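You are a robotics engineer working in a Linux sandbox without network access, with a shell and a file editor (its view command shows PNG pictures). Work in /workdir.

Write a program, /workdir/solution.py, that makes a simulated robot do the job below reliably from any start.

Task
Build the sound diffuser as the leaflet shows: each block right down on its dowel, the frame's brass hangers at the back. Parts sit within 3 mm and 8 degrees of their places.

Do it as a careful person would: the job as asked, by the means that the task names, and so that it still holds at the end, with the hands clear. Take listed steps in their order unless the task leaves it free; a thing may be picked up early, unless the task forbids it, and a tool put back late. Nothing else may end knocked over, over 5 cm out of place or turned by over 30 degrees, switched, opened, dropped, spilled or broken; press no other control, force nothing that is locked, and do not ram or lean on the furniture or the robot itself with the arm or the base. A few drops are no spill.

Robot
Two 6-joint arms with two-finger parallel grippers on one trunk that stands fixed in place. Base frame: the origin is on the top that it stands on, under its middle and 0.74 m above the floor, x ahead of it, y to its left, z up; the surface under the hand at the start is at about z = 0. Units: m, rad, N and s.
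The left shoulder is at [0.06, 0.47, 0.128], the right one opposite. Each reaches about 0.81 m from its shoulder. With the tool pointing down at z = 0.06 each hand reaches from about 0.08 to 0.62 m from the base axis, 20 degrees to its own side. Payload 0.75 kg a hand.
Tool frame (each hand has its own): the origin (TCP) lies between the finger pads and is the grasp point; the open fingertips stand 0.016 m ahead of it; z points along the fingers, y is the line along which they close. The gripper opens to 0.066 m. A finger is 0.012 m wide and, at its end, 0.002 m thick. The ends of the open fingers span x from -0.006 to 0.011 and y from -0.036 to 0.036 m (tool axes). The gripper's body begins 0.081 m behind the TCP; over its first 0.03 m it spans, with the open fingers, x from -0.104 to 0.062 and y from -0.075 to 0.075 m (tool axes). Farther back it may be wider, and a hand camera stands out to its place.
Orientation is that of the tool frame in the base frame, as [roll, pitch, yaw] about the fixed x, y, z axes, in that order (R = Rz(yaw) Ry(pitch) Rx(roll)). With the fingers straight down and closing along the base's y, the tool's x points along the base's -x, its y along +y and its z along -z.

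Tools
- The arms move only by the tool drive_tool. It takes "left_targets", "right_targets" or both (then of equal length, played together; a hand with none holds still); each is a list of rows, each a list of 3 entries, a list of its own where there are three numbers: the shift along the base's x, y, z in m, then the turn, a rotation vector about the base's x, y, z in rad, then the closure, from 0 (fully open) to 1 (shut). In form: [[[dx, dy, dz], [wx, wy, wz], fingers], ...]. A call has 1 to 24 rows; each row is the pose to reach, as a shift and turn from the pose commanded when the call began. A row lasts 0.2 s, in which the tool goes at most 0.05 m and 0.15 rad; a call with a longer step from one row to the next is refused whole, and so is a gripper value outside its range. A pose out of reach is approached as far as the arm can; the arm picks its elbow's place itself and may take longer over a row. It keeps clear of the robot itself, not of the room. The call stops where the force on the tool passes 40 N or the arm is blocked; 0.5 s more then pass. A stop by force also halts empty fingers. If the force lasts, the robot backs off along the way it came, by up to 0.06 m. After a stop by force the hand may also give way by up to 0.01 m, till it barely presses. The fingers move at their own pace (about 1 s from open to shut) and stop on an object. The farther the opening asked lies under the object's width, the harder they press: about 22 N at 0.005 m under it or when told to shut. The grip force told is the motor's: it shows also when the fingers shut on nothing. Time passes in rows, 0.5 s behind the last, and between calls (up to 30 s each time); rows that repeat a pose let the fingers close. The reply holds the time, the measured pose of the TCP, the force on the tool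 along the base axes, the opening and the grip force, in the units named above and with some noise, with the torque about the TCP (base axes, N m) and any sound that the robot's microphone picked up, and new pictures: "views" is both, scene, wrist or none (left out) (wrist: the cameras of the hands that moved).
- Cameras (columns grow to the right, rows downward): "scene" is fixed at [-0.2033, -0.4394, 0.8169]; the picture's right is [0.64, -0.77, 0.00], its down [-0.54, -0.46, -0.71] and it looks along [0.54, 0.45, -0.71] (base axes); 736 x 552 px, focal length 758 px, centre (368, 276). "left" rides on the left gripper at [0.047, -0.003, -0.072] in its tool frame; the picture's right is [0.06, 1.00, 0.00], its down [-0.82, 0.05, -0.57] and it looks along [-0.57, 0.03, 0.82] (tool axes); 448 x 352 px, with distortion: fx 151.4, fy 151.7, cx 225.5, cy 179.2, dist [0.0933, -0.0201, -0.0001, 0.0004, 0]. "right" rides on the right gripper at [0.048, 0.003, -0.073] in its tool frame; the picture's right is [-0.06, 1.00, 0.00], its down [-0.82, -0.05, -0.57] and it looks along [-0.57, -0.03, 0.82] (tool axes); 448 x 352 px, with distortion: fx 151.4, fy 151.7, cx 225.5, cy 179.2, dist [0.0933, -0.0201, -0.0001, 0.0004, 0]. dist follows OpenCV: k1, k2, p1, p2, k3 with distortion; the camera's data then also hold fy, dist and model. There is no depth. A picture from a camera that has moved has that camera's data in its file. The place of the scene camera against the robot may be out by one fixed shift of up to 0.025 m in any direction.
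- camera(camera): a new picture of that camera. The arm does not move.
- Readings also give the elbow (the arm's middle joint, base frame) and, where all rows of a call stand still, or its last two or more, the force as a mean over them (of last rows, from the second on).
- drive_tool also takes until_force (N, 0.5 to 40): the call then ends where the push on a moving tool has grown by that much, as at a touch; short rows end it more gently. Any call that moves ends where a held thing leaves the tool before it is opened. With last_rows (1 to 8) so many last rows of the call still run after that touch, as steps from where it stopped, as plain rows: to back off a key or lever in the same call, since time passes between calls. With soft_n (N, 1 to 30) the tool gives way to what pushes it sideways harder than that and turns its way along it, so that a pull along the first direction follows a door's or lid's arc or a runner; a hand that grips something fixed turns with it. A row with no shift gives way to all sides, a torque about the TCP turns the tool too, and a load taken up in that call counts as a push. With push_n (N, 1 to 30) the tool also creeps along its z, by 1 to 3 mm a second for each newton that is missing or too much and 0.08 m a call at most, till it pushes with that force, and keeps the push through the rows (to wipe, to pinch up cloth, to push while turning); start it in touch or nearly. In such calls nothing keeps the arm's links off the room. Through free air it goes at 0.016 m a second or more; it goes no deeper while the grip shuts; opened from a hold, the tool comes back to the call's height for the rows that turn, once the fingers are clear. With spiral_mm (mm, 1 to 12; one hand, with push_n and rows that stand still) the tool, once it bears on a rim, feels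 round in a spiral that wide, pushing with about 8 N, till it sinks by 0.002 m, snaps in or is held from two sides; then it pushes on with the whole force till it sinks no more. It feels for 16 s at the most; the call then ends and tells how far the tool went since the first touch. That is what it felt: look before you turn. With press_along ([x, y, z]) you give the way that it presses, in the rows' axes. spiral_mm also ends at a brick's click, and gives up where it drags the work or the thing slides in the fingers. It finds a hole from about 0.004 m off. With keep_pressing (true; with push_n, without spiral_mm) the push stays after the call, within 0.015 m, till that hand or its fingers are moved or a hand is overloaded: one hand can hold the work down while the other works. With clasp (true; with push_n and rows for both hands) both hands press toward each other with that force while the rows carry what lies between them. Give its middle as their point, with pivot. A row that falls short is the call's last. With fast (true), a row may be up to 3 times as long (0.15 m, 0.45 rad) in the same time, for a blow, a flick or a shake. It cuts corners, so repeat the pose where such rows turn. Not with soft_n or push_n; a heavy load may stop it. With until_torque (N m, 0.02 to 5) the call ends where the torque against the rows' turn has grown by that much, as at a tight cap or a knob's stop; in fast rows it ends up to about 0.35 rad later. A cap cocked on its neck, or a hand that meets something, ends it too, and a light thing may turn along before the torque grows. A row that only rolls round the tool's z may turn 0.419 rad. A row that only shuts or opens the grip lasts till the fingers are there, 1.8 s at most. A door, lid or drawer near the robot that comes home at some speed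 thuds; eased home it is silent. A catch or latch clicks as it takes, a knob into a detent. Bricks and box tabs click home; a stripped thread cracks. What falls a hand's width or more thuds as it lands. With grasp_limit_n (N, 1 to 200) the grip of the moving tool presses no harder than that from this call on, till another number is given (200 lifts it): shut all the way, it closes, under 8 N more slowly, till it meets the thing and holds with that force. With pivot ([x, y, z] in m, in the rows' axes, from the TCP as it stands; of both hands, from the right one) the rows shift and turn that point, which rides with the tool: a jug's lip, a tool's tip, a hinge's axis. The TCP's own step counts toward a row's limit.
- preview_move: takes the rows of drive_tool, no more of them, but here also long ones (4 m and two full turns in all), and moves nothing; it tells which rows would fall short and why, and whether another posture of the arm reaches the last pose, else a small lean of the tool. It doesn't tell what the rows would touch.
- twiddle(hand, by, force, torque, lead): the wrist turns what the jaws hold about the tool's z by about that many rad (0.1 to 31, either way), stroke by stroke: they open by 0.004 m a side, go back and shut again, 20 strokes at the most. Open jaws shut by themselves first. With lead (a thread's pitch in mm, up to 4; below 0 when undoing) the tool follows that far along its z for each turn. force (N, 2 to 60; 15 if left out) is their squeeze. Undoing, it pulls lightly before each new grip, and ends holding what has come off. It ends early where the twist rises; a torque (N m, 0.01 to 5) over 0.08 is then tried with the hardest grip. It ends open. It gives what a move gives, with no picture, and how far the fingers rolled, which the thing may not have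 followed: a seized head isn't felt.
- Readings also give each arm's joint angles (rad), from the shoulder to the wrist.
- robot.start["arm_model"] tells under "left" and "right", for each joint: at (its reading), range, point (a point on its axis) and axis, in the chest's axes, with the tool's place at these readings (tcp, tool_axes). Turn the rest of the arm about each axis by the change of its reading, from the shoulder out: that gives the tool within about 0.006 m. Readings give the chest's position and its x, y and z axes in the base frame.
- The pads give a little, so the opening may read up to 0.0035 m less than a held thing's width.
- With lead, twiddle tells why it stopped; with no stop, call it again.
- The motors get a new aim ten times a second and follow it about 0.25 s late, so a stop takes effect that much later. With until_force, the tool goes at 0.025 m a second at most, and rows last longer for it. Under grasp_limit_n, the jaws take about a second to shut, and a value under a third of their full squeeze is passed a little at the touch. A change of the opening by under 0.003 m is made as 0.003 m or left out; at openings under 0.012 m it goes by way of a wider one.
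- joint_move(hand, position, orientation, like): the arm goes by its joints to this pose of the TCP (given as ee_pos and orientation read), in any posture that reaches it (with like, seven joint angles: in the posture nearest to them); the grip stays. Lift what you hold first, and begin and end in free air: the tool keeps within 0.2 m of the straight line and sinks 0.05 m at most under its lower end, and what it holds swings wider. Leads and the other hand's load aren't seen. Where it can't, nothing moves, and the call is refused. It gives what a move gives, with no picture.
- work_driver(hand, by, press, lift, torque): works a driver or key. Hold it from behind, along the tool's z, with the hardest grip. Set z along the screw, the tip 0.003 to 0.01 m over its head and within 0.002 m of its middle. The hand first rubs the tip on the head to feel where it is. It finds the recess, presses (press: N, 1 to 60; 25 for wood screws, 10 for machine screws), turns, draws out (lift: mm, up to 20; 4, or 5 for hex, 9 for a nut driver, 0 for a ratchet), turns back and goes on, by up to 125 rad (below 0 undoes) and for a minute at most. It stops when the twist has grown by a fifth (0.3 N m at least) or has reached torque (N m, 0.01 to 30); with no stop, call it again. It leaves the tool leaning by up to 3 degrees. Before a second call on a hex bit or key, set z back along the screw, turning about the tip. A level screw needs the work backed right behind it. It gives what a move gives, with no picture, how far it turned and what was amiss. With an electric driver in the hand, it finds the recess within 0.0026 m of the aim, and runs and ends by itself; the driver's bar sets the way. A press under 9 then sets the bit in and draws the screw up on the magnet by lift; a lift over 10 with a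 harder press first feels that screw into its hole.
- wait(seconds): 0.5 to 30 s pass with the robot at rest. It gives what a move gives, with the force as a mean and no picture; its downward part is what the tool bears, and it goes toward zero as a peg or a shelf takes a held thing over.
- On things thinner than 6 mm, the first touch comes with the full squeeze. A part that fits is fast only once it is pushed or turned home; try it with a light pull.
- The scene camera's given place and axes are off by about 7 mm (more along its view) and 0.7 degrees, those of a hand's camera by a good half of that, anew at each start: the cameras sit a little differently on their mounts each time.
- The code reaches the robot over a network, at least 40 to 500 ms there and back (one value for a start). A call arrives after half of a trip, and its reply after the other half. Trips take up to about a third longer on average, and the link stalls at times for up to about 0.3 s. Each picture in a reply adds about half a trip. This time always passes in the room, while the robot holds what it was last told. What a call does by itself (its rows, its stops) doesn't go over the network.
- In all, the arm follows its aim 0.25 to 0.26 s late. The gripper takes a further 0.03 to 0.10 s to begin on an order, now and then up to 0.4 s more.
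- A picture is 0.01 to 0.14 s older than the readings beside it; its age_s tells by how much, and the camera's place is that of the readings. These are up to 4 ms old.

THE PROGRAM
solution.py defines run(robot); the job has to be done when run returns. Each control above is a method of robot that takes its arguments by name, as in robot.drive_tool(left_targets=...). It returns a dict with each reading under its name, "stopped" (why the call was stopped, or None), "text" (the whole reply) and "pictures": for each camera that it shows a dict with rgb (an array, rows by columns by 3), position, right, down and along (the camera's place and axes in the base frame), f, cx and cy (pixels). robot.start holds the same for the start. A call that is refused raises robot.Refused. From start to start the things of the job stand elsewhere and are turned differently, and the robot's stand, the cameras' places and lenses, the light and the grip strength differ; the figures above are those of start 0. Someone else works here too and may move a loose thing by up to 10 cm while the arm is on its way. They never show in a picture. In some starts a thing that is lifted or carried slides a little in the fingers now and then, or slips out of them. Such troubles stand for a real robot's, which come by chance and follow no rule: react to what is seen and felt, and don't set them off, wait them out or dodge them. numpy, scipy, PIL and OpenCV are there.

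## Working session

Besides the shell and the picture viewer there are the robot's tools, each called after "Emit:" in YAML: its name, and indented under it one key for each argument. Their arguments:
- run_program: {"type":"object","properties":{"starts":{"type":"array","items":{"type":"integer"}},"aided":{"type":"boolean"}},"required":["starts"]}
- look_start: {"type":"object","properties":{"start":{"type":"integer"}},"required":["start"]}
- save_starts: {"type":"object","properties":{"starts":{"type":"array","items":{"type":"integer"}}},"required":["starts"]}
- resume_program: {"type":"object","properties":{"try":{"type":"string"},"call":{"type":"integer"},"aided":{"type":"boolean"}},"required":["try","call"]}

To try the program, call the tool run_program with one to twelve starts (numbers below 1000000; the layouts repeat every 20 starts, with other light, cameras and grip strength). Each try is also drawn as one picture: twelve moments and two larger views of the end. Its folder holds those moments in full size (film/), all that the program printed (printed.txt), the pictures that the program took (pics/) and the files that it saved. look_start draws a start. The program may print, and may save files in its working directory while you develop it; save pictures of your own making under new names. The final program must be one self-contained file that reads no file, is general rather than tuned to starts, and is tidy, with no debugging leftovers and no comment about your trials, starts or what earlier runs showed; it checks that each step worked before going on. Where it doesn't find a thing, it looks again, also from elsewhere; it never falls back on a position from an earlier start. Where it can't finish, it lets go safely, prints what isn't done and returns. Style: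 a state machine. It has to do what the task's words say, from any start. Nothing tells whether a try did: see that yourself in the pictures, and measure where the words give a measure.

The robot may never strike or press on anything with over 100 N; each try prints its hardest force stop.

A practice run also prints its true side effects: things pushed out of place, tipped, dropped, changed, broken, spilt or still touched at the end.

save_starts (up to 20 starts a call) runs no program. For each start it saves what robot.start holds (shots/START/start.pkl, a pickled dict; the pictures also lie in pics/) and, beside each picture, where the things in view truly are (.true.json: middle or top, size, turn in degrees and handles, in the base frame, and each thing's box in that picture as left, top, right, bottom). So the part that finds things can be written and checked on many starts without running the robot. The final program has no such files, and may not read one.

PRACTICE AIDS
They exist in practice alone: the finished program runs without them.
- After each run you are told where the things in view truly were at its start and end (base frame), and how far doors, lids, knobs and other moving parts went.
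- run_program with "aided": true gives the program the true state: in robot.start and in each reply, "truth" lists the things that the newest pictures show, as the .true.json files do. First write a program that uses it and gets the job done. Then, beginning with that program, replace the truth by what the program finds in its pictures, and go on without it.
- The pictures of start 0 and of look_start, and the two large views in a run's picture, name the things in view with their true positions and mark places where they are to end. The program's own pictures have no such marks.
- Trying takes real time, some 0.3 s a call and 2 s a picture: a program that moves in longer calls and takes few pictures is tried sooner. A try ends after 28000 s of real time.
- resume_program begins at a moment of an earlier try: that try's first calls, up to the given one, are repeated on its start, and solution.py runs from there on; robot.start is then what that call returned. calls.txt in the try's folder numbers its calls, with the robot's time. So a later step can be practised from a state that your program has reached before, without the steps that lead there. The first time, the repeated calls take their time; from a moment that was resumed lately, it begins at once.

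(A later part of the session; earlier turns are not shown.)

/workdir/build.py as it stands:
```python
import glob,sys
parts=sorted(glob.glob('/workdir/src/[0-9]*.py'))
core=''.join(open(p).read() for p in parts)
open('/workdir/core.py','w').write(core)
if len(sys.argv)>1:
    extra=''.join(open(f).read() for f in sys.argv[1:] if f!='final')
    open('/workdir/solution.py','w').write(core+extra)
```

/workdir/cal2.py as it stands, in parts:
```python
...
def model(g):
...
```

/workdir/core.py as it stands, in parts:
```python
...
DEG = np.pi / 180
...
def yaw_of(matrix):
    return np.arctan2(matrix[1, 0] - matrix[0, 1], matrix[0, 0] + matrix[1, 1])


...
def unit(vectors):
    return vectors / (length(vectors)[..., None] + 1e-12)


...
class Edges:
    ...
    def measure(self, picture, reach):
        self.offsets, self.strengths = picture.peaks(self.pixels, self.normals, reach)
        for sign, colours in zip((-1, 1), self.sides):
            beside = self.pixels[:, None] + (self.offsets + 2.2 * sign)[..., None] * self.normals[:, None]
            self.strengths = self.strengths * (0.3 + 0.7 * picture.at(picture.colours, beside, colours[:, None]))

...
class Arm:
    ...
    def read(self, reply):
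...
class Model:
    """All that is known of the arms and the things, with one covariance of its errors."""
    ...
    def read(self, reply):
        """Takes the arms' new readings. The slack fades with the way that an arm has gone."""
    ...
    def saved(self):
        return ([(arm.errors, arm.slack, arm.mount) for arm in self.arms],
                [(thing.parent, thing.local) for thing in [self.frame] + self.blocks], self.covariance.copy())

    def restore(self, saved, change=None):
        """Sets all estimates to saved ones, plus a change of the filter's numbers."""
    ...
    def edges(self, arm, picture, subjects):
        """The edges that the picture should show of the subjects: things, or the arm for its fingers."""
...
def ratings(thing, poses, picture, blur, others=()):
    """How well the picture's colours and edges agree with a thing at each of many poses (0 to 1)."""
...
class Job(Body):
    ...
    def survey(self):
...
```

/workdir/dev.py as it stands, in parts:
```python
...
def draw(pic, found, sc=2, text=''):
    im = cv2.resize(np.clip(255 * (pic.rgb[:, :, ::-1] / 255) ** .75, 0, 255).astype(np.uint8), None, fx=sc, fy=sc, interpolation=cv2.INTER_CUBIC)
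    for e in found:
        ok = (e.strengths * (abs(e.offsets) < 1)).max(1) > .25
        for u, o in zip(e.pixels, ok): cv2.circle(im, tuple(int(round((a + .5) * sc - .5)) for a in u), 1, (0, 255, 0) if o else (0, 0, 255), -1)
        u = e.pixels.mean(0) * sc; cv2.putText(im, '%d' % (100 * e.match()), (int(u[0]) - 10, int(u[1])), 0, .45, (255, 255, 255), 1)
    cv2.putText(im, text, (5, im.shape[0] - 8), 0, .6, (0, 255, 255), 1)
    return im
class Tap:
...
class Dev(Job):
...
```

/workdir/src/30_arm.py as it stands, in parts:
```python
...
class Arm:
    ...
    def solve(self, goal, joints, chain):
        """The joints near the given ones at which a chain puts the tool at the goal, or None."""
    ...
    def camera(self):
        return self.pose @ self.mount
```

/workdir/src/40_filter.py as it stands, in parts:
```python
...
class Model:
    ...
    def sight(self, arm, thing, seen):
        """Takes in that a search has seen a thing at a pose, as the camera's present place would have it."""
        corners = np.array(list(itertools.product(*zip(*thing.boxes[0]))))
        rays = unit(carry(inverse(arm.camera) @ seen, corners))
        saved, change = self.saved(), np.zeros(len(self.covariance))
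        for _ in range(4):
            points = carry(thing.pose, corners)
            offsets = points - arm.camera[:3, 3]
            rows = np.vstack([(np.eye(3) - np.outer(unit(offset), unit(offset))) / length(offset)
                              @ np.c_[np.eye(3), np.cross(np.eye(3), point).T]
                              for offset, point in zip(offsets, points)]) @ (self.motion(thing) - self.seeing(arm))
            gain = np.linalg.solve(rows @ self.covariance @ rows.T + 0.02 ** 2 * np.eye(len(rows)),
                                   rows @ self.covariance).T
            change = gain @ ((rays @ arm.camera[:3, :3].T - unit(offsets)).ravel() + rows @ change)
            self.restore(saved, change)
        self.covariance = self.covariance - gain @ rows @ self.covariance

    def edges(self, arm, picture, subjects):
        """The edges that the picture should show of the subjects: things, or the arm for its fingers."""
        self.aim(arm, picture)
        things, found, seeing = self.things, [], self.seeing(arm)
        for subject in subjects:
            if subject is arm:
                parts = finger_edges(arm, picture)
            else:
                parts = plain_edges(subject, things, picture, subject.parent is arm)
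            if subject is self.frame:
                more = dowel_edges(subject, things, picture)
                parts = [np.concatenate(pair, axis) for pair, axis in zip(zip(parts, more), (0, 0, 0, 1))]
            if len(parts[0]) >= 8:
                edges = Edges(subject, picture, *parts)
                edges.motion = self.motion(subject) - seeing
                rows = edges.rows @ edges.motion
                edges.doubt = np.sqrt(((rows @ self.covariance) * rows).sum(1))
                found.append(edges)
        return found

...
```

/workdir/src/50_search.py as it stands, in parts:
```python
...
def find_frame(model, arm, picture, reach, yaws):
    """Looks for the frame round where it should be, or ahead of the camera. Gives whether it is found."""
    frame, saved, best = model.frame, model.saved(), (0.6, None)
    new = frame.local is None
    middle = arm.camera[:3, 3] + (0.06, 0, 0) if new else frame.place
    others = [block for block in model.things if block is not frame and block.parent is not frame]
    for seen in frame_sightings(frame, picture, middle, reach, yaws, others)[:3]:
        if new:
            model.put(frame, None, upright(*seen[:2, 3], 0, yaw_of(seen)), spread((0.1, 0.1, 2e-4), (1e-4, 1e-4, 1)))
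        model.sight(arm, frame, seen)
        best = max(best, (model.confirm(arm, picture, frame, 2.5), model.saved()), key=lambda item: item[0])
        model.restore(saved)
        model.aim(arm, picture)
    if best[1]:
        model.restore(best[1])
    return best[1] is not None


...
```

```bash
cd /workdir; ls runs/008_start0 | head -80; grep -n "plan\|truth\|####" runs/008_start0/log.txt; sed -n '/== seat/,$p' runs/008_start0/log.txt | head -60
```

```text
calls.pkl
calls.txt
film
film.png
log.txt
o_001.jpg
o_002.jpg
o_003.jpg
o_004.jpg
o_005.jpg
o_006.jpg
o_007.jpg
o_008.jpg
o_009.jpg
o_010.jpg
o_011.jpg
o_013.jpg
o_015.jpg
o_016.jpg
o_018.jpg
o_022.jpg
o_023.jpg
o_027.jpg
o_028.jpg
o_032.jpg
o_033.jpg
o_037.jpg
o_038.jpg
o_042.jpg
o_043.jpg
o_047.jpg
o_048.jpg
o_052.jpg
o_053.jpg
o_057.jpg
o_058.jpg
o_062.jpg
o_063.jpg
o_067.jpg
o_068.jpg
o_072.jpg
pics
printed.txt
solution.py
28:   plan right short [ 253. -175.    5.] -> (2, 5) lean 15 tip 16.0 cost 3.7
37:   truth [0.26, -0.149, 0.049] yaw -91.0 tilt 0 est-true [ -6.3 -35.5   0.5] frame [0.303, 0.054, 0.016] -92.0
42:#### offset (0, 0)
55:#### offset (1.5, 0)
68:#### offset (-1.5, 0)
81:#### offset (2.5, 0)
94:#### offset (-2.5, 0)
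107:#### offset (0, 1.5)
120:#### offset (0, -1.5)
133:#### offset (0, 2.5)
146:#### offset (0, -2.5)
159:#### offset (3.5, 0)
172:#### offset (0, -3.5)
185:   truth [0.29, 0.025, 0.061] yaw -1.0 tilt 5 est-true [  0.7 -30.1   0.3] frame [0.303, 0.055, 0.016] -92.0
188:   truth [0.284, -0.408, 0.249] yaw -91.0 tilt 11 est-true [-18.1 -23.2  -6.8] frame [0.303, 0.055, 0.016] -92.0
== seat call 15 t 51 real 62 cpu 16
   16 t55 r at [302   3  82] err [2.36 -1.40 -3.21|-0.10 -0.06 -0.18] dq [-4.7  3.5  5.  -1.  -7.2 -2.4] F [-2.2 -4.8  0. ] op 37.4
   16 WATCH cam [0.26 0.42 -2.29|0.19 0.05 0.37] F49 *s79 s73 x36 m16 held [-0.08 -0.06 0.26|0.17 0.07 0.31]
   17 t57 r at [297   6  76] err [-0.45 1.51 1.15|0.26 0.10 0.14] dq [ 0.7  0.9 -4.7  4.5  1.2 -3. ] F [0.5 2.3 0.6] op 37.4
#### offset (0, 0)
   18 t58 r at [297   4  64] err [-0.35 -0.30 -2.26|-0.19 0.12 -0.43] dq [ 1.   2.8  2.7 -1.8 -2.9  8.9] F [-1.1 -0.9  0.7] op 37.4
   18 WATCH cam [0.07 0.09 -0.44|-0.04 0.26 0.01] F47 *s85 s84 x30 m8 held [-0.21 0.10 0.62|-0.07 0.21 0.28]
   misfit [-0.13 -0.14 15.73|-0.47 0.50 -0.42]
   19 t60 r at [298   5  63] err [1.09 1.21 4.28|0.42 -0.02 -0.57] dq [-1.  -4.7 -5.9  0.8  2.7  9.5] F [1.4 3.3 6.6] op 37.4 CONTACT
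   misfit [1.18 1.44 15.35|0.41 -0.02 -0.58]
   20 t62 r at [299   7  62] err [2.24 3.16 10.83|1.34 -0.43 -0.30] dq [ -2.2 -15.1  -8.1   5.2  -1.1   0.9] F [-0.1 -2.4 14.7] op 37.4 CONTACT
   misfit [2.53 3.91 15.02|1.34 -0.44 -0.31]
   21 t63 r at [300   8  66] err [0.26 1.54 0.22|0.06 0.03 0.13] dq [ 0.5  4.3 -8.   1.3  3.3 -1.7] F [ 0.5  0.8 -1.6] op 37.4 CONTACT
   misfit [2.78 5.48 19.28|1.40 -0.41 -0.19]
   22 t64 r at [300   8  73] err [0.16 0.12 -4.56|-0.37 0.32 -0.43] dq [-0.   9.8 -2.  -0.3 -0.7  7.9] F [ 0.6  0.9 -3.4] op 37.4
   22 WATCH cam [-0.13 -0.09 0.12|0.05 0.15 -0.00] F49 *s88 s85 x25 m3 held [0.05 -0.19 -0.23|0.15 -0.16 0.29]
   frame [297.71  68.89   0.1 ]
#### offset (1.5, 0)
   23 t66 r at [298   2  66] err [-0.06 -2.03 0.12|-0.17 -0.15 -0.02] dq [-0.4 -5.3  8.3 -4.2 -1.7  1. ] F [-0.5 -1.4  0.3] op 37.4
   23 WATCH cam [0.08 0.03 -0.23|-0.02 0.09 -0.02] F47 *s84 s84 x28 m2 held [-0.20 0.07 0.25|0.06 -0.10 0.08]
   misfit [1.87 -2.05 18.72|-0.11 -0.11 -0.27]
   24 t68 r at [300   4  63] err [1.63 0.35 4.27|0.47 -0.40 -0.44] dq [-1.  -8.4  0.8 -3.9 -4.1  7.7] F [ 0.5 -0.6  5.8] op 37.4 CONTACT
   misfit [3.43 0.61 15.36|0.46 -0.41 -0.45]
   25 t70 r at [301   6  62] err [2.72 2.13 11.08|1.17 -0.52 -0.39] dq [ -2.9 -16.7  -6.9   1.3   0.8   3.7] F [ 0.  -1.8 13.9] op 37.4 CONTACT
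   misfit [4.57 2.78 15.24|1.16 -0.53 -0.40]
   26 t71 r at [301   7  66] err [0.23 0.91 -0.58|0.01 0.08 0.12] dq [-0.2  4.1 -5.1  1.9  1.8 -2.7] F [ 0.1 -0.2 -3.3] op 37.4 CONTACT
   misfit [4.75 3.69 18.68|1.17 -0.46 -0.28]
   27 t73 r at [302   8  77] err [1.03 0.87 -0.24|-0.01 0.02 -0.03] dq [-1.   4.6 -7.1  0.   2.8  0.1] F [ 0.6 -0.4 -3.4] op 37.4
   27 WATCH cam [-0.04 -0.17 -0.07|0.10 0.10 -0.00] F53 *s88 s84 x29 m7 held [0.13 -0.03 -0.39|-0.16 -0.13 -0.06]
   frame [297.83  68.59   0.1 ]
#### offset (-1.5, 0)
   28 t75 r at [296   4  67] err [1.17 0.34 0.92|0.36 -0.20 0.02] dq [-1.8 -2.4  1.9  1.4 -6.3 -3.8] F [0.6 0.1 2.2] op 37.4
   28 WATCH cam [-0.09 -0.03 -0.22|-0.03 0.05 0.03] F45 *s86 s87 x30 m15 held [-0.08 0.12 0.25|-0.23 0.12 0.06]
   misfit [-0.14 0.37 19.55|0.19 0.06 -0.10]
   29 t77 r at [296   4  62] err [1.45 0.61 4.24|0.50 -0.18 -0.26] dq [-2.2 -6.8 -1.9  1.2 -0.8  1.8] F [1.2 0.  7.2] op 37.4 CONTACT
   misfit [0.10 0.89 15.33|0.50 -0.19 -0.27]
   30 t78 r at [297   5  62] err [1.85 1.66 10.91|1.29 -0.54 -0.38] dq [ -2.1 -20.3   0.4   2.5  -4.8   2.9] F [-2.2 -6.1 11.2] op 37.4 CONTACT
   misfit [0.71 2.38 15.09|1.29 -0.54 -0.39]
   31 t80 r at [297   5  65] err [0.08 -0.48 -0.81|-0.14 0.05 0.03] dq [-0.5  1.2  0.4 -0.3  1.  -0.9] F [-0.7  0.7 -3.5] op 37.4 CONTACT
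   misfit [0.77 1.82 18.28|1.15 -0.50 -0.36]
   32 t82 r at [297   5  76] err [0.03 0.48 -0.60|0.01 -0.04 0.08] dq [ 0.5  1.9 -1.  -0.1 -1.3 -1.2] F [ 0.4  0.4 -2.2] op 37.4
   32 WATCH cam [-0.11 -0.20 -0.08|0.03 0.08 -0.00] F50 *s87 s81 x33 m8 held [0.12 -0.11 -0.36|0.23 -0.14 -0.30]
   frame [297.63  68.46   0.1 ]
#### offset (2.5, 0)
   33 t83 r at [300   3  67] err [1.01 -0.66 1.31|0.04 -0.19 -0.07] dq [-1.4 -3.3  1.1 -2.9 -0.2  0.8] F [-2.3 -5.8 -0.3] op 37.4
   33 WATCH cam [0.11 -0.04 -0.21|0.03 0.04 -0.01] F42 *s81 s84 x30 m0 held [-0.17 0.14 0.40|-0.28 0.08 0.30]
   misfit [3.99 -0.28 19.87|-0.03 0.18 -0.31]
   34 t85 r at [300   4  63] err [1.60 0.42 4.32|0.12 0.03 -0.16] dq [ -2.8  -2.7 -10.4   0.5  11.4   1.7] F [-0.7 -2.1  6.3] op 37.4 CONTACT
   misfit [4.13 0.49 15.36|0.12 0.02 -0.17]
   35 t87 r at [301   5  62] err [2.33 2.00 10.90|1.13 -0.27 -0.30] dq [ -3.8 -15.6  -8.2   5.7   4.5  -0.2] F [-0.4 -4.5 15. ] op 37.4 CONTACT
   misfit [5.04 2.63 15.05|1.12 -0.28 -0.30]
   36 t88 r at [301   5  65] err [0.21 0.27 -0.89|-0.07 0.03 0.01] dq [-0.   2.9 -2.1 -0.3  0.5  0.1] F [ 0.8  0.3 -3. ] op 37.4 CONTACT
   misfit [5.24 2.86 18.17|1.04 -0.26 -0.30]
   37 t90 r at [301   6  76] err [0.21 0.16 -1.03|0.00 0.02 -0.11] dq [-0.1  1.8  0.5  0.1 -2.4  1.5] F [ 0.   1.6 -3.7] op 37.4
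   37 WATCH cam [0.01 -0.30 -0.06|0.02 0.10 -0.00] F51 *s83 s81 x27 m8 held [0.05 0.17 -0.45|-0.43 -0.22 -0.16]
   frame [297.42  68.21   0.1 ]
#### offset (-2.5, 0)
   38 t92 r at [294   4  67] err [0.30 0.33 0.80|0.26 -0.19 -0.16] dq [ 0.4 -3.   3.2 -1.2 -6.2  2.8] F [0.2 1.6 1.3] op 37.4
   38 WATCH cam [-0.04 -0.02 -0.07|0.02 0.09 0.01] F47 *s86 s82 x29 m11 held [0.13 -0.09 -0.00|0.04 0.23 0.09]
   misfit [-1.85 0.52 19.82|0.03 -0.14 -0.33]
```

```bash
cd /workdir; cat sheet.py zoom.py; python3 - <<'E'
import pickle
c=pickle.load(open('runs/008_start0/calls.pkl','rb'))
for i,(n,k,r) in enumerate(c[1:],1):
    T=r.get('truth')
    if T and r.get('pictures') and i>14:
        print(i,[ (t['name'][:5],t['centre'],t['yaw'],t['tilt']) for t in T if 'frame' in t['name'] or (t['name'].startswith('short') and t['centre'][2]>0.025)])
E
```

```text
import sys,cv2,numpy as np,os
def sheet(files,out,cols=3,sc=1.0):
    ims=[]
    for f in files:
        im=cv2.imread(f) if isinstance(f,str) else f
        im=cv2.resize(im,(int(448*sc),int(352*sc)),interpolation=cv2.INTER_CUBIC if im.shape[1]<=448*sc else cv2.INTER_AREA)
        if isinstance(f,str): cv2.putText(im,os.path.basename(f)[:-4],(5,im.shape[0]-8),0,0.5,(0,255,255),1)
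        ims.append(im)
    while len(ims)%cols: ims.append(ims[0]*0)
    cv2.imwrite(out,np.vstack([np.hstack(ims[i:i+cols]) for i in range(0,len(ims),cols)]))
if __name__=='__main__':
    sheet(sys.argv[4:],sys.argv[1],int(sys.argv[2]),float(sys.argv[3]))
import sys,cv2,numpy as np
# zoom.py out cols scale x0 y0 x1 y1 files
out,cols,sc=sys.argv[1],int(sys.argv[2]),float(sys.argv[3]); x0,y0,x1,y1=map(int,sys.argv[4:8])
ims=[]
for f in sys.argv[8:]:
    im=cv2.imread(f); k=im.shape[1]/448; im=im[int(y0*k):int(y1*k),int(x0*k):int(x1*k)]
    im=cv2.resize(im,(int((x1-x0)*sc),int((y1-y0)*sc)),interpolation=cv2.INTER_CUBIC); cv2.putText(im,f.split('/')[-1],(3,14),0,.5,(0,255,255),1); ims.append(im)
while len(ims)%cols: ims.append(ims[0]*0)
cv2.imwrite(out,np.vstack([np.hstack(ims[i:i+cols]) for i in range(0,len(ims),cols)]))
15 [('diffu', [0.303, 0.054, 0.016], -92.0, 0), ('short', [0.26, -0.149, 0.049], -91.0, 0)]
16 [('diffu', [0.303, 0.054, 0.016], -92.0, 0), ('short', [0.294, 0.026, 0.063], -2.0, 1)]
18 [('diffu', [0.303, 0.054, 0.016], -92.0, 0), ('short', [0.289, 0.026, 0.046], -2.0, 1)]
22 [('diffu', [0.303, 0.054, 0.016], -92.0, 0), ('short', [0.292, 0.032, 0.056], -2.0, 2)]
23 [('diffu', [0.303, 0.054, 0.016], -92.0, 0), ('short', [0.291, 0.025, 0.049], -1.0, 1)]
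27 [('diffu', [0.303, 0.054, 0.016], -92.0, 0), ('short', [0.294, 0.031, 0.06], -1.0, 2)]
28 [('diffu', [0.303, 0.054, 0.016], -92.0, 0), ('short', [0.289, 0.027, 0.05], -1.0, 1)]
32 [('diffu', [0.303, 0.054, 0.016], -92.0, 0), ('short', [0.289, 0.029, 0.06], -1.0, 2)]
33 [('diffu', [0.303, 0.054, 0.016], -92.0, 0), ('short', [0.293, 0.026, 0.05], -1.0, 1)]
37 [('diffu', [0.303, 0.055, 0.016], -92.0, 0), ('short', [0.294, 0.029, 0.06], -1.0, 2)]
38 [('diffu', [0.303, 0.055, 0.016], -92.0, 0), ('short', [0.287, 0.027, 0.05], -1.0, 1)]
42 [('diffu', [0.303, 0.055, 0.016], -92.0, 0), ('short', [0.287, 0.029, 0.06], -1.0, 2)]
43 [('diffu', [0.303, 0.055, 0.016], -92.0, 0), ('short', [0.288, 0.028, 0.049], -1.0, 1)]
47 [('diffu', [0.303, 0.055, 0.016], -92.0, 0), ('short', [0.29, 0.032, 0.06], -1.0, 2)]
48 [('diffu', [0.303, 0.055, 0.016], -92.0, 0), ('short', [0.289, 0.026, 0.05], -1.0, 1)]
52 [('diffu', [0.303, 0.055, 0.016], -92.0, 0), ('short', [0.29, 0.028, 0.06], -1.0, 2)]
53 [('diffu', [0.303, 0.055, 0.016], -92.0, 0), ('short', [0.288, 0.028, 0.048], -1.0, 1)]
57 [('diffu', [0.303, 0.055, 0.016], -92.0, 0), ('short', [0.29, 0.033, 0.061], -1.0, 2)]
58 [('diffu', [0.303, 0.055, 0.016], -92.0, 0), ('short', [0.288, 0.024, 0.049], -1.0, 1)]
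62 [('diffu', [0.303, 0.055, 0.016], -92.0, 0), ('short', [0.29, 0.028, 0.06], -1.0, 2)]
63 [('diffu', [0.303, 0.055, 0.016], -92.0, 0), ('short', [0.292, 0.026, 0.049], -1.0, 1)]
67 [('diffu', [0.303, 0.055, 0.016], -92.0, 0), ('short', [0.294, 0.031, 0.061], -1.0, 2)]
68 [('diffu', [0.303, 0.055, 0.016], -92.0, 0), ('short', [0.289, 0.023, 0.05], -1.0, 1)]
72 [('diffu', [0.303, 0.055, 0.016], -92.0, 0), ('short', [0.29, 0.025, 0.061], -1.0, 5)]
```

```bash
cd /workdir; sed -n '1,40p' runs/008_start0/log.txt | cut -c1-220; python3 sheet.py v/a.jpg 3 1.3 runs/008_start0/o_00{1,3,7,8,9}.jpg runs/008_start0/o_01{0,1,6,8}.jpg
```

```text
== survey call 0 t 0 real 0 cpu 0
   1 t4 l at [280  77 259] err [0.41 -2.87 -0.84|0.69 1.22 0.10] dq [ -3.2  30.  -43.4  13.   34.4   1.9] F [-3.4  6.1 -3.7] op 65.9
   1 WATCH cam [0.04 -0.13 0.01|0.03 -0.02 0.03] F86 g98 
   2 t7 l at [317  60 219] err [2.67 1.51 -1.11|0.53 0.39 0.21] dq [ -6.7  10.7 -13.7   0.9  14.5  -2.9] F [-4.1  5.3 -2.9] op 65.9
   2 WATCH cam [0.08 -0.74 -0.20|-0.08 -0.15 0.44] F87 g97 
   3 t9 l at [262  80 195] err [-2.08 1.23 -5.27|0.24 0.30 -1.20] dq [  1.   -6.3  24.8   4.6 -20.1 -13.6] F [ 2.2 -6.1 -0.1] op 65.9
   3 WATCH cam [-0.00 -1.35 0.34|0.15 -0.16 -0.45] F93 g98 
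   4 t13 l at [285 111 200] err [0.53 2.63 -0.07|0.96 0.02 0.76] dq [  1.3   2.   -4.9 -13.4  16.1  17.4] F [ 2.3 -3.4  0.1] op 65.9
   4 WATCH cam [-0.33 -0.35 -0.30|0.12 0.48 0.41] F82 g98 
   5 t16 l at [314 308 241] err [0.02 -0.39 1.34|-0.38 -0.55 -0.27] dq [ 0.7 -6.8  2.4  0.5 -7.3 -3.9] F [ 3.7 -1.7  1.8] op 65.9
   5 WATCH cam [-0.48 -0.32 1.03|0.09 -0.17 0.06] F92 g98 
   5 WATCH cam [-0.05 0.05 0.12|0.02 -0.02 0.02] F92 x100 m98 l99 s100 m98 s100 l90 m92 g98 
   6 t21 l at [363 370 240] err [-1.33 1.36 0.18|-0.36 0.44 -0.16] dq [ -8.   -2.    1.6   8.4   5.9 -10.6] F [-4.   0.8 -2.6] op 65.9
   6 WATCH cam [0.01 0.31 1.17|-0.03 -0.18 -0.04] F89 x100 m88 l95 s93 m98 s92 l100 m97 g98 
   6 WATCH cam [-0.00 -0.01 0.31|0.01 -0.05 -0.03] F90 x100 m88 l95 s93 x88 m98 s92 l100 m97 g98 
   7 t27 r at [283 -26 217] err [-2.83 0.96 -3.30|-1.02 0.39 0.34] dq [  6.7  14.6 -13.5  -2.   17.9   0.4] F [-3.2 -6.3 -3.7] op 65.9
   7 WATCH cam [0.93 -0.04 -0.65|0.23 -0.19 0.01] F61 l40 g93 m10 
   8 t31 r at [286   9 193] err [1.38 -0.26 -6.85|-0.59 0.57 -0.27] dq [-4.1 11.1  2.9  4.2 -0.5  0.8] F [2.5 6.9 1.3] op 65.9
   8 WATCH cam [-4.99 -0.84 1.28|0.60 0.17 -0.27] x44 s46 g97 F26 m24 l15 s22 x22 m1 l25 m5 
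   9 t35 r at [ 318 -195  243] err [3.35 -3.69 3.39|-0.31 -0.58 -0.24] dq [ -7.3  -2.8  -7.8 -11.1   7.8  -3.8] F [3.6 3.9 1.2] op 65.9
   9 WATCH cam [0.14 -0.02 0.06|0.01 -0.00 0.01] g91 F16 
   9 WATCH cam [0.09 -0.42 0.28|0.25 -0.04 0.03] m82 l100 s100 x95 m98 l90 s87 s96 g91 F16 
   10 t39 r at [ 363 -250  240] err [-1.42 1.19 -0.34|0.06 -0.12 0.20] dq [ 5.  -3.1  5.1 -0.3 -4.2  1.4] F [0.9 0.6 0. ] op 65.9
   10 WATCH cam [-0.89 0.76 -0.69|0.01 0.06 -0.30] m49 m41 l75 s40 s39 g100 F14 l31 s35 x27 
   10 WATCH cam [-0.37 -0.14 -0.30|0.04 -0.03 0.01] m49 l89 s91 x86 m39 l75 x91 s42 s42 g100 F14 
   lost 6 frame [298.61  66.24   0.13] -90.15554881239403 fixtures [array([573.33,  71.8 , -22.5 ])]
== choose call 10 t 39 real 51 cpu 15
   plan right short [ 253. -175.    5.] -> (2, 5) lean 15 tip 16.0 cost 3.7
== pick call 10 t 39 real 52 cpu 15
   11 t45 r at [ 250 -176   95] err [-4.48 -0.62 2.38|0.49 0.15 0.25] dq [  7.7 -15.8  10.1   6.6  -0.7   0.5] F [2.6 4.9 0.2] op 58.0
   11 WATCH cam [-4.06 1.35 -0.09|0.74 0.09 -0.16] m95 l53 x52 l76 s96 g93 F16 *s28 m3 s30 
   12 t47 r at [ 259 -176   68] err [1.43 -3.20 -0.25|-0.20 0.09 -0.16] dq [-7.8 -3.4  5.4  0.6  0.8 -5.7] F [-0.2  0.4  2.4] op 58.0
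   13 t48 r at [ 258 -172   39] err [0.05 0.38 0.56|0.25 -0.39 0.06] dq [ 2.7 -3.2  3.6 -8.  -5.6  8.3] F [0.3 1.2 1.7] op 58.0
   13 WATCH cam [-0.52 0.25 -0.95|0.49 0.27 -0.07] m98 *s30 x91 l89 s90 s73 g89 F20 l35 
   15 t51 r at [ 256 -171   66] err [-0.30 0.22 -1.27|-0.14 0.32 -0.08] dq [-1.1  4.8 -2.4  5.5  1.6 -3.1] F [ 0.6  0.4 -2.5] op 37.4
   15 WATCH cam [0.42 1.24 0.69|-0.00 0.09 -0.07] l47 *s99 x94 m87 l79 s95 s87 F11 held [-4.17 -0.34 0.72|0.06 1.42 0.43]
   truth [0.26, -0.149, 0.049] yaw -91.0 tilt 0 est-true [ -6.3 -35.5   0.5] frame [0.303, 0.054, 0.016] -92.0
== seat call 15 t 51 real 62 cpu 16
   16 t55 r at [302   3  82] err [2.36 -1.40 -3.21|-0.10 -0.06 -0.18] dq [-4.7  3.5  5.  -1.  -7.2 -2.4] F [-2.2 -4.8  0. ] op 37.4
   16 WATCH cam [0.26 0.42 -2.29|0.19 0.05 0.37] F49 *s79 s73 x36 m16 held [-0.08 -0.06 0.26|0.17 0.07 0.31]
```

View /workdir/v/a.jpg

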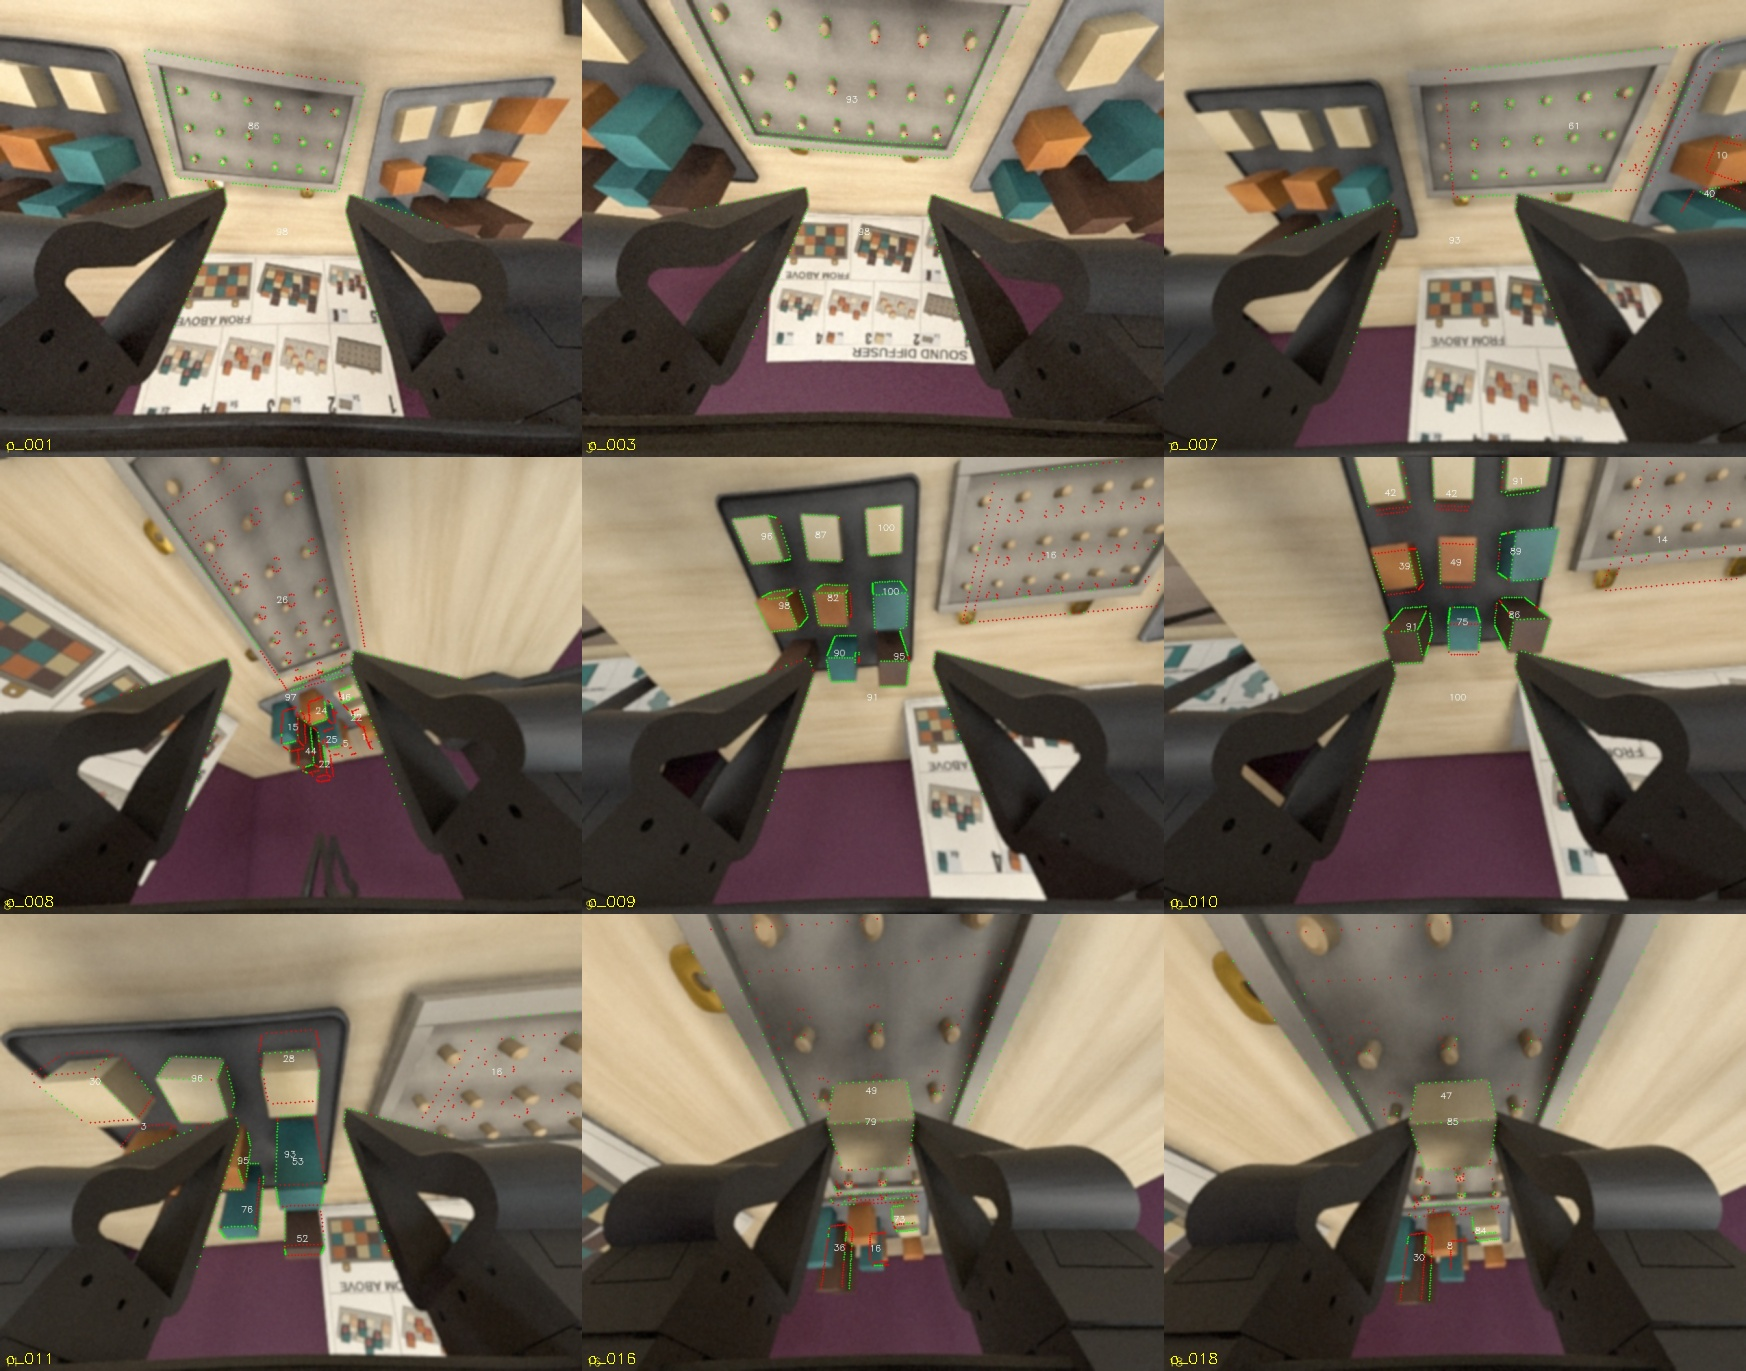

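```bash
cd /workdir; cat > t3.py <<'E'
import sys,pickle,os,time
os.chdir('/workdir/v')
src=open('/workdir/core.py').read()+open('/workdir/dev.py').read()+'\nLIMIT=1\n'
exec(src)
calls=pickle.load(open('/workdir/runs/%s/calls.pkl'%sys.argv[1],'rb'))
orig=frame_sightings
def frame_sightings(frame,picture,middle,reach,yaws,others):
    t=time.time()
    r=orig(frame,picture,middle,reach,yaws,others)
    print('middle',middle,[ ((s[:3,3]*1e3).round(),round(yaw_of(s)/DEG,1),round(ratings(frame,s[None],picture,1.0,others)[0],2)) for s in r],time.time()-t)
    r2=orig(frame,picture,middle,0.1,yaws,others)
    print('wide',[ ((s[:3,3]*1e3).round(),round(yaw_of(s)/DEG,1),round(ratings(frame,s[None],picture,1.0,others)[0],2)) for s in r2])
    return r
tap=Tap(None,calls); job=Dev(tap)
try: job.survey()
except Exception as e: print(repr(e))
E
python3 build.py; python3 t3.py 008_start0
```

```text
middle [0.29 0.08 0.34] [(array([280.,  39.,   1.]), np.float64(-92.3), np.float64(0.78)), (array([278.,   4.,  -3.]), np.float64(-92.7), np.float64(0.57)), (array([282.,  75.,  -6.]), np.float64(-92.6), np.float64(0.55)), (array([409.,  72.,  15.]), np.float64(-87.9), np.float64(0.51)), (array([406.,  90.,  22.]), np.float64(-93.7), np.float64(0.5))] 0.7975296974182129
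wide [(array([280.,  39.,   1.]), np.float64(-92.3), np.float64(0.78)), (array([278.,   4.,  -3.]), np.float64(-92.7), np.float64(0.57)), (array([282.,  75.,  -6.]), np.float64(-92.6), np.float64(0.55)), (array([313.,  39.,  -1.]), np.float64(-93.4), np.float64(0.38)), (array([242.,  43.,  -3.]), np.float64(-93.3), np.float64(0.34))]
middle [0.28 0.06 0.  ] [(array([282.,  49., -10.]), np.float64(-90.5), np.float64(0.82)), (array([283.,  89.,  -3.]), np.float64(-90.3), np.float64(0.64)), (array([282.,  15., -17.]), np.float64(-89.8), np.float64(0.56)), (array([319.,  50., -11.]), np.float64(-90.0), np.float64(0.38)), (array([243.,  50.,  -6.]), np.float64(-91.6), np.float64(0.36))] 0.28763461112976074
wide [(array([283.,  50.,  -7.]), np.float64(-90.1), np.float64(0.83)), (array([284.,  93.,  -3.]), np.float64(-90.4), np.float64(0.61)), (array([281.,  15., -14.]), np.float64(-90.4), np.float64(0.55)), (array([284., 132.,  -2.]), np.float64(-90.6), np.float64(0.49)), (array([243.,  50.,  -5.]), np.float64(-91.7), np.float64(0.35))]
```

```bash
cd /workdir; cat > t3.py <<'E'
import sys,pickle,os,time
os.chdir('/workdir/v')
src=open('/workdir/core.py').read()+open('/workdir/dev.py').read()+'\nLIMIT=1\n'
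exec(src)
calls=pickle.load(open('/workdir/runs/%s/calls.pkl'%sys.argv[1],'rb'))
oc=Model.confirm
k=[0]
def confirm(s,arm,picture,thing,widest):
    if thing is s.frame:
        e=s.edges(arm,picture,[thing]); e[0].measure(picture,2); a=draw(picture,e,2); print('doubt',e[0].doubt.mean())
    r=oc(s,arm,picture,thing,widest)
    if thing is s.frame:
        e=s.edges(arm,picture,[thing]); e[0].measure(picture,2); b=draw(picture,e,2)
        sv=s.saved(); r2=oc(s,arm,picture,thing,widest); s.restore(sv)
        print('confirm',arm.name,round(r,2),round(r2,2),'errors',arm.errors*1e3,'frame',thing.place*1e3)
        cv2.imwrite('c%d.jpg'%k[0],np.hstack([a,b])); k[0]+=1
    return r
Model.confirm=confirm
tap=Tap(None,calls); job=Dev(tap)
try: job.survey()
except Exception as e: print(repr(e))
E
python3 t3.py 008_start0
```

```text
doubt 2.0367084723360773
confirm left 0.86 0.86 errors [  0.51  -5.64   6.36 -27.79  27.8    1.13   1.63  -1.17   0.08] frame [284.08  58.53  -0.  ]
doubt 2.0988567421182682
confirm left 0.49 0.49 errors [ 5.23 -2.59 -0.9  41.85  2.52  0.07  0.75  0.16  0.01] frame [259.45  -8.09  -0.  ]
doubt 1.9764684197735936
confirm left 0.69 0.68 errors [ -7.26 -14.68  14.28   9.54  67.42   0.27   4.23  -2.62   0.18] frame [264.77 108.08  -0.01]
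doubt 2.10531443935747
confirm right 0.6 0.62 errors [-14.83  -2.68  -1.48  19.24 -18.83   3.99   0.85   0.28  -0.05] frame [288.88  59.03   0.07]
doubt 2.2906220551838605
confirm right 0.61 0.61 errors [-28.5  -28.72  34.27 -27.52  21.91 -34.92   9.13  -6.35   0.05] frame [297.84  64.31   0.08]
doubt 1.9904106761921072
confirm right 0.38 0.39 errors [ 86.1    8.23 -74.24 -62.26  -0.37 104.21  -2.62  13.75  -0.  ] frame [278.58  51.94   0.04]
```

View /workdir/v/c3.jpg

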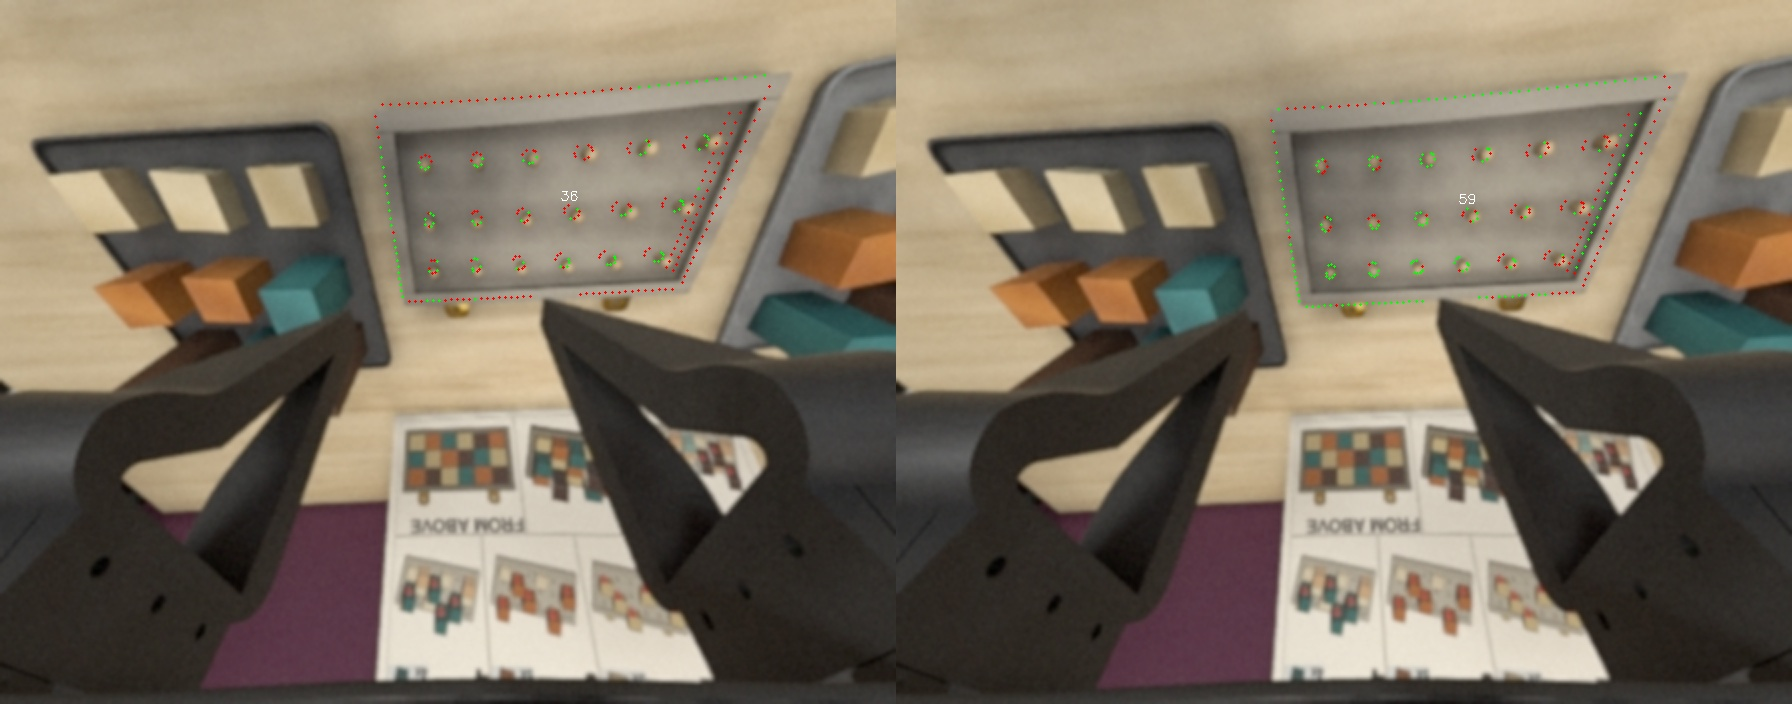

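```bash
cd /workdir; python3 - <<'E'
import re
p='src/40_filter.py'; s=open(p).read()
old=s[s.index("            gain = np.linalg.solve(rows @ self.covariance @ rows.T + 0.02 ** 2"):s.index("    def edges(self")]
new='''            gains = [np.linalg.solve(rows @ self.covariance @ rows.T + noise ** 2 * np.eye(len(rows)),
                                     rows @ self.covariance).T for noise in (0.004, 0.025)]
            change = gains[0] @ ((rays @ arm.camera[:3, :3].T - unit(offsets)).ravel() + rows @ change)
            self.restore(saved, change)
        self.covariance = self.covariance - gains[1] @ rows @ self.covariance

'''
s=s.replace(old,new); open(p,'w').write(s)
p='src/50_search.py'; s=open(p).read()
s=s.replace("frame, saved, best = model.frame, model.saved(), (0.6, None)","frame, saved, best = model.frame, model.saved(), (0.72, None)")
open(p,'w').write(s)
E
python3 build.py; python3 t3.py 008_start0; for r in 007_start0 007_start3 007_start6 006_start0; do python3 t3.py $r | grep confirm | cut -c1-30 | tr '\n' ';'; echo; done
```

```text
doubt 2.505335334966771
confirm left 0.86 0.86 errors [  0.43  -5.6    6.29 -27.75  27.68   1.15   1.61  -1.16   0.08] frame [284.14  58.46  -0.  ]
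doubt 2.6555228711919625
confirm left 0.51 0.53 errors [  1.96   1.78  -4.81  15.85 -16.67   0.81  -0.51   0.88  -0.05] frame [276.18 -10.42   0.  ]
doubt 2.4217635719753927
confirm left 0.69 0.69 errors [ -3.49 -14.95  14.59   7.15  68.76  -1.1    4.31  -2.68   0.19] frame [263.95 108.44  -0.01]
doubt 2.6391227684073213
confirm right 0.57 0.57 errors [-28.1   -6.68   3.13  35.04 -23.14  -2.91   2.13  -0.58  -0.06] frame [289.67  59.59   0.08]
doubt 2.7751129111644834
confirm right 0.56 0.57 errors [-55.86 -33.04  47.02  -4.55  -2.05 -70.08  10.51  -8.71  -0.01] frame [302.5   67.21   0.09]
doubt 2.523969701539477
confirm right 0.39 0.41 errors [ 107.91   20.09  -67.43 -110.86  -41.69   93.28   -6.39   12.49   -0.1 ] frame [289.26  57.88   0.05]



confirm left 0.85 0.85 errors ;confirm left 0.69 0.71 errors ;confirm left 0.64 0.64 errors ;confirm right 0.57 0.59 errors;confirm right 0.51 0.52 errors;confirm right 0.55 0.55 errors;Traceback (most recent call last):
  File "/workdir/t3.py", line 5, in <module>
    calls=pickle.load(open('/workdir/runs/%s/calls.pkl'%sys.argv[1],'rb'))
                      ~~~~^^^^^^^^^^^^^^^^^^^^^^^^^^^^^^^^^^^^^^^^^^^^^^^
FileNotFoundError: [Errno 2] No such file or directory: '/workdir/runs/007_start0/calls.pkl'
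Traceback (most recent call last):
  File "/workdir/t3.py", line 5, in <module>
    calls=pickle.load(open('/workdir/runs/%s/calls.pkl'%sys.argv[1],'rb'))
                      ~~~~^^^^^^^^^^^^^^^^^^^^^^^^^^^^^^^^^^^^^^^^^^^^^^^
FileNotFoundError: [Errno 2] No such file or directory: '/workdir/runs/007_start3/calls.pkl'
Traceback (most recent call last):
  File "/workdir/t3.py", line 5, in <module>
    calls=pickle.load(open('/workdir/runs/%s/calls.pkl'%sys.argv[1],'rb'))
                      ~~~~^^^^^^^^^^^^^^^^^^^^^^^^^^^^^^^^^^^^^^^^^^^^^^^
FileNotFoundError: [Errno 2] No such file or directory: '/workdir/runs/007_start6/calls.pkl'
```

```bash
cd /workdir; python3 t3.py 008_start0 >/dev/null; python3 - <<'E'
import cv2,numpy as np
a=cv2.imread('/workdir/v/c3.jpg'); 
cv2.imwrite('/workdir/v/a.jpg',np.vstack([cv2.resize(a[40:340,350+896*k:850+896*k],None,fx=2.5,fy=2.5,interpolation=cv2.INTER_CUBIC) for k in (0,1)]))
E
```

```text
(no output)
```

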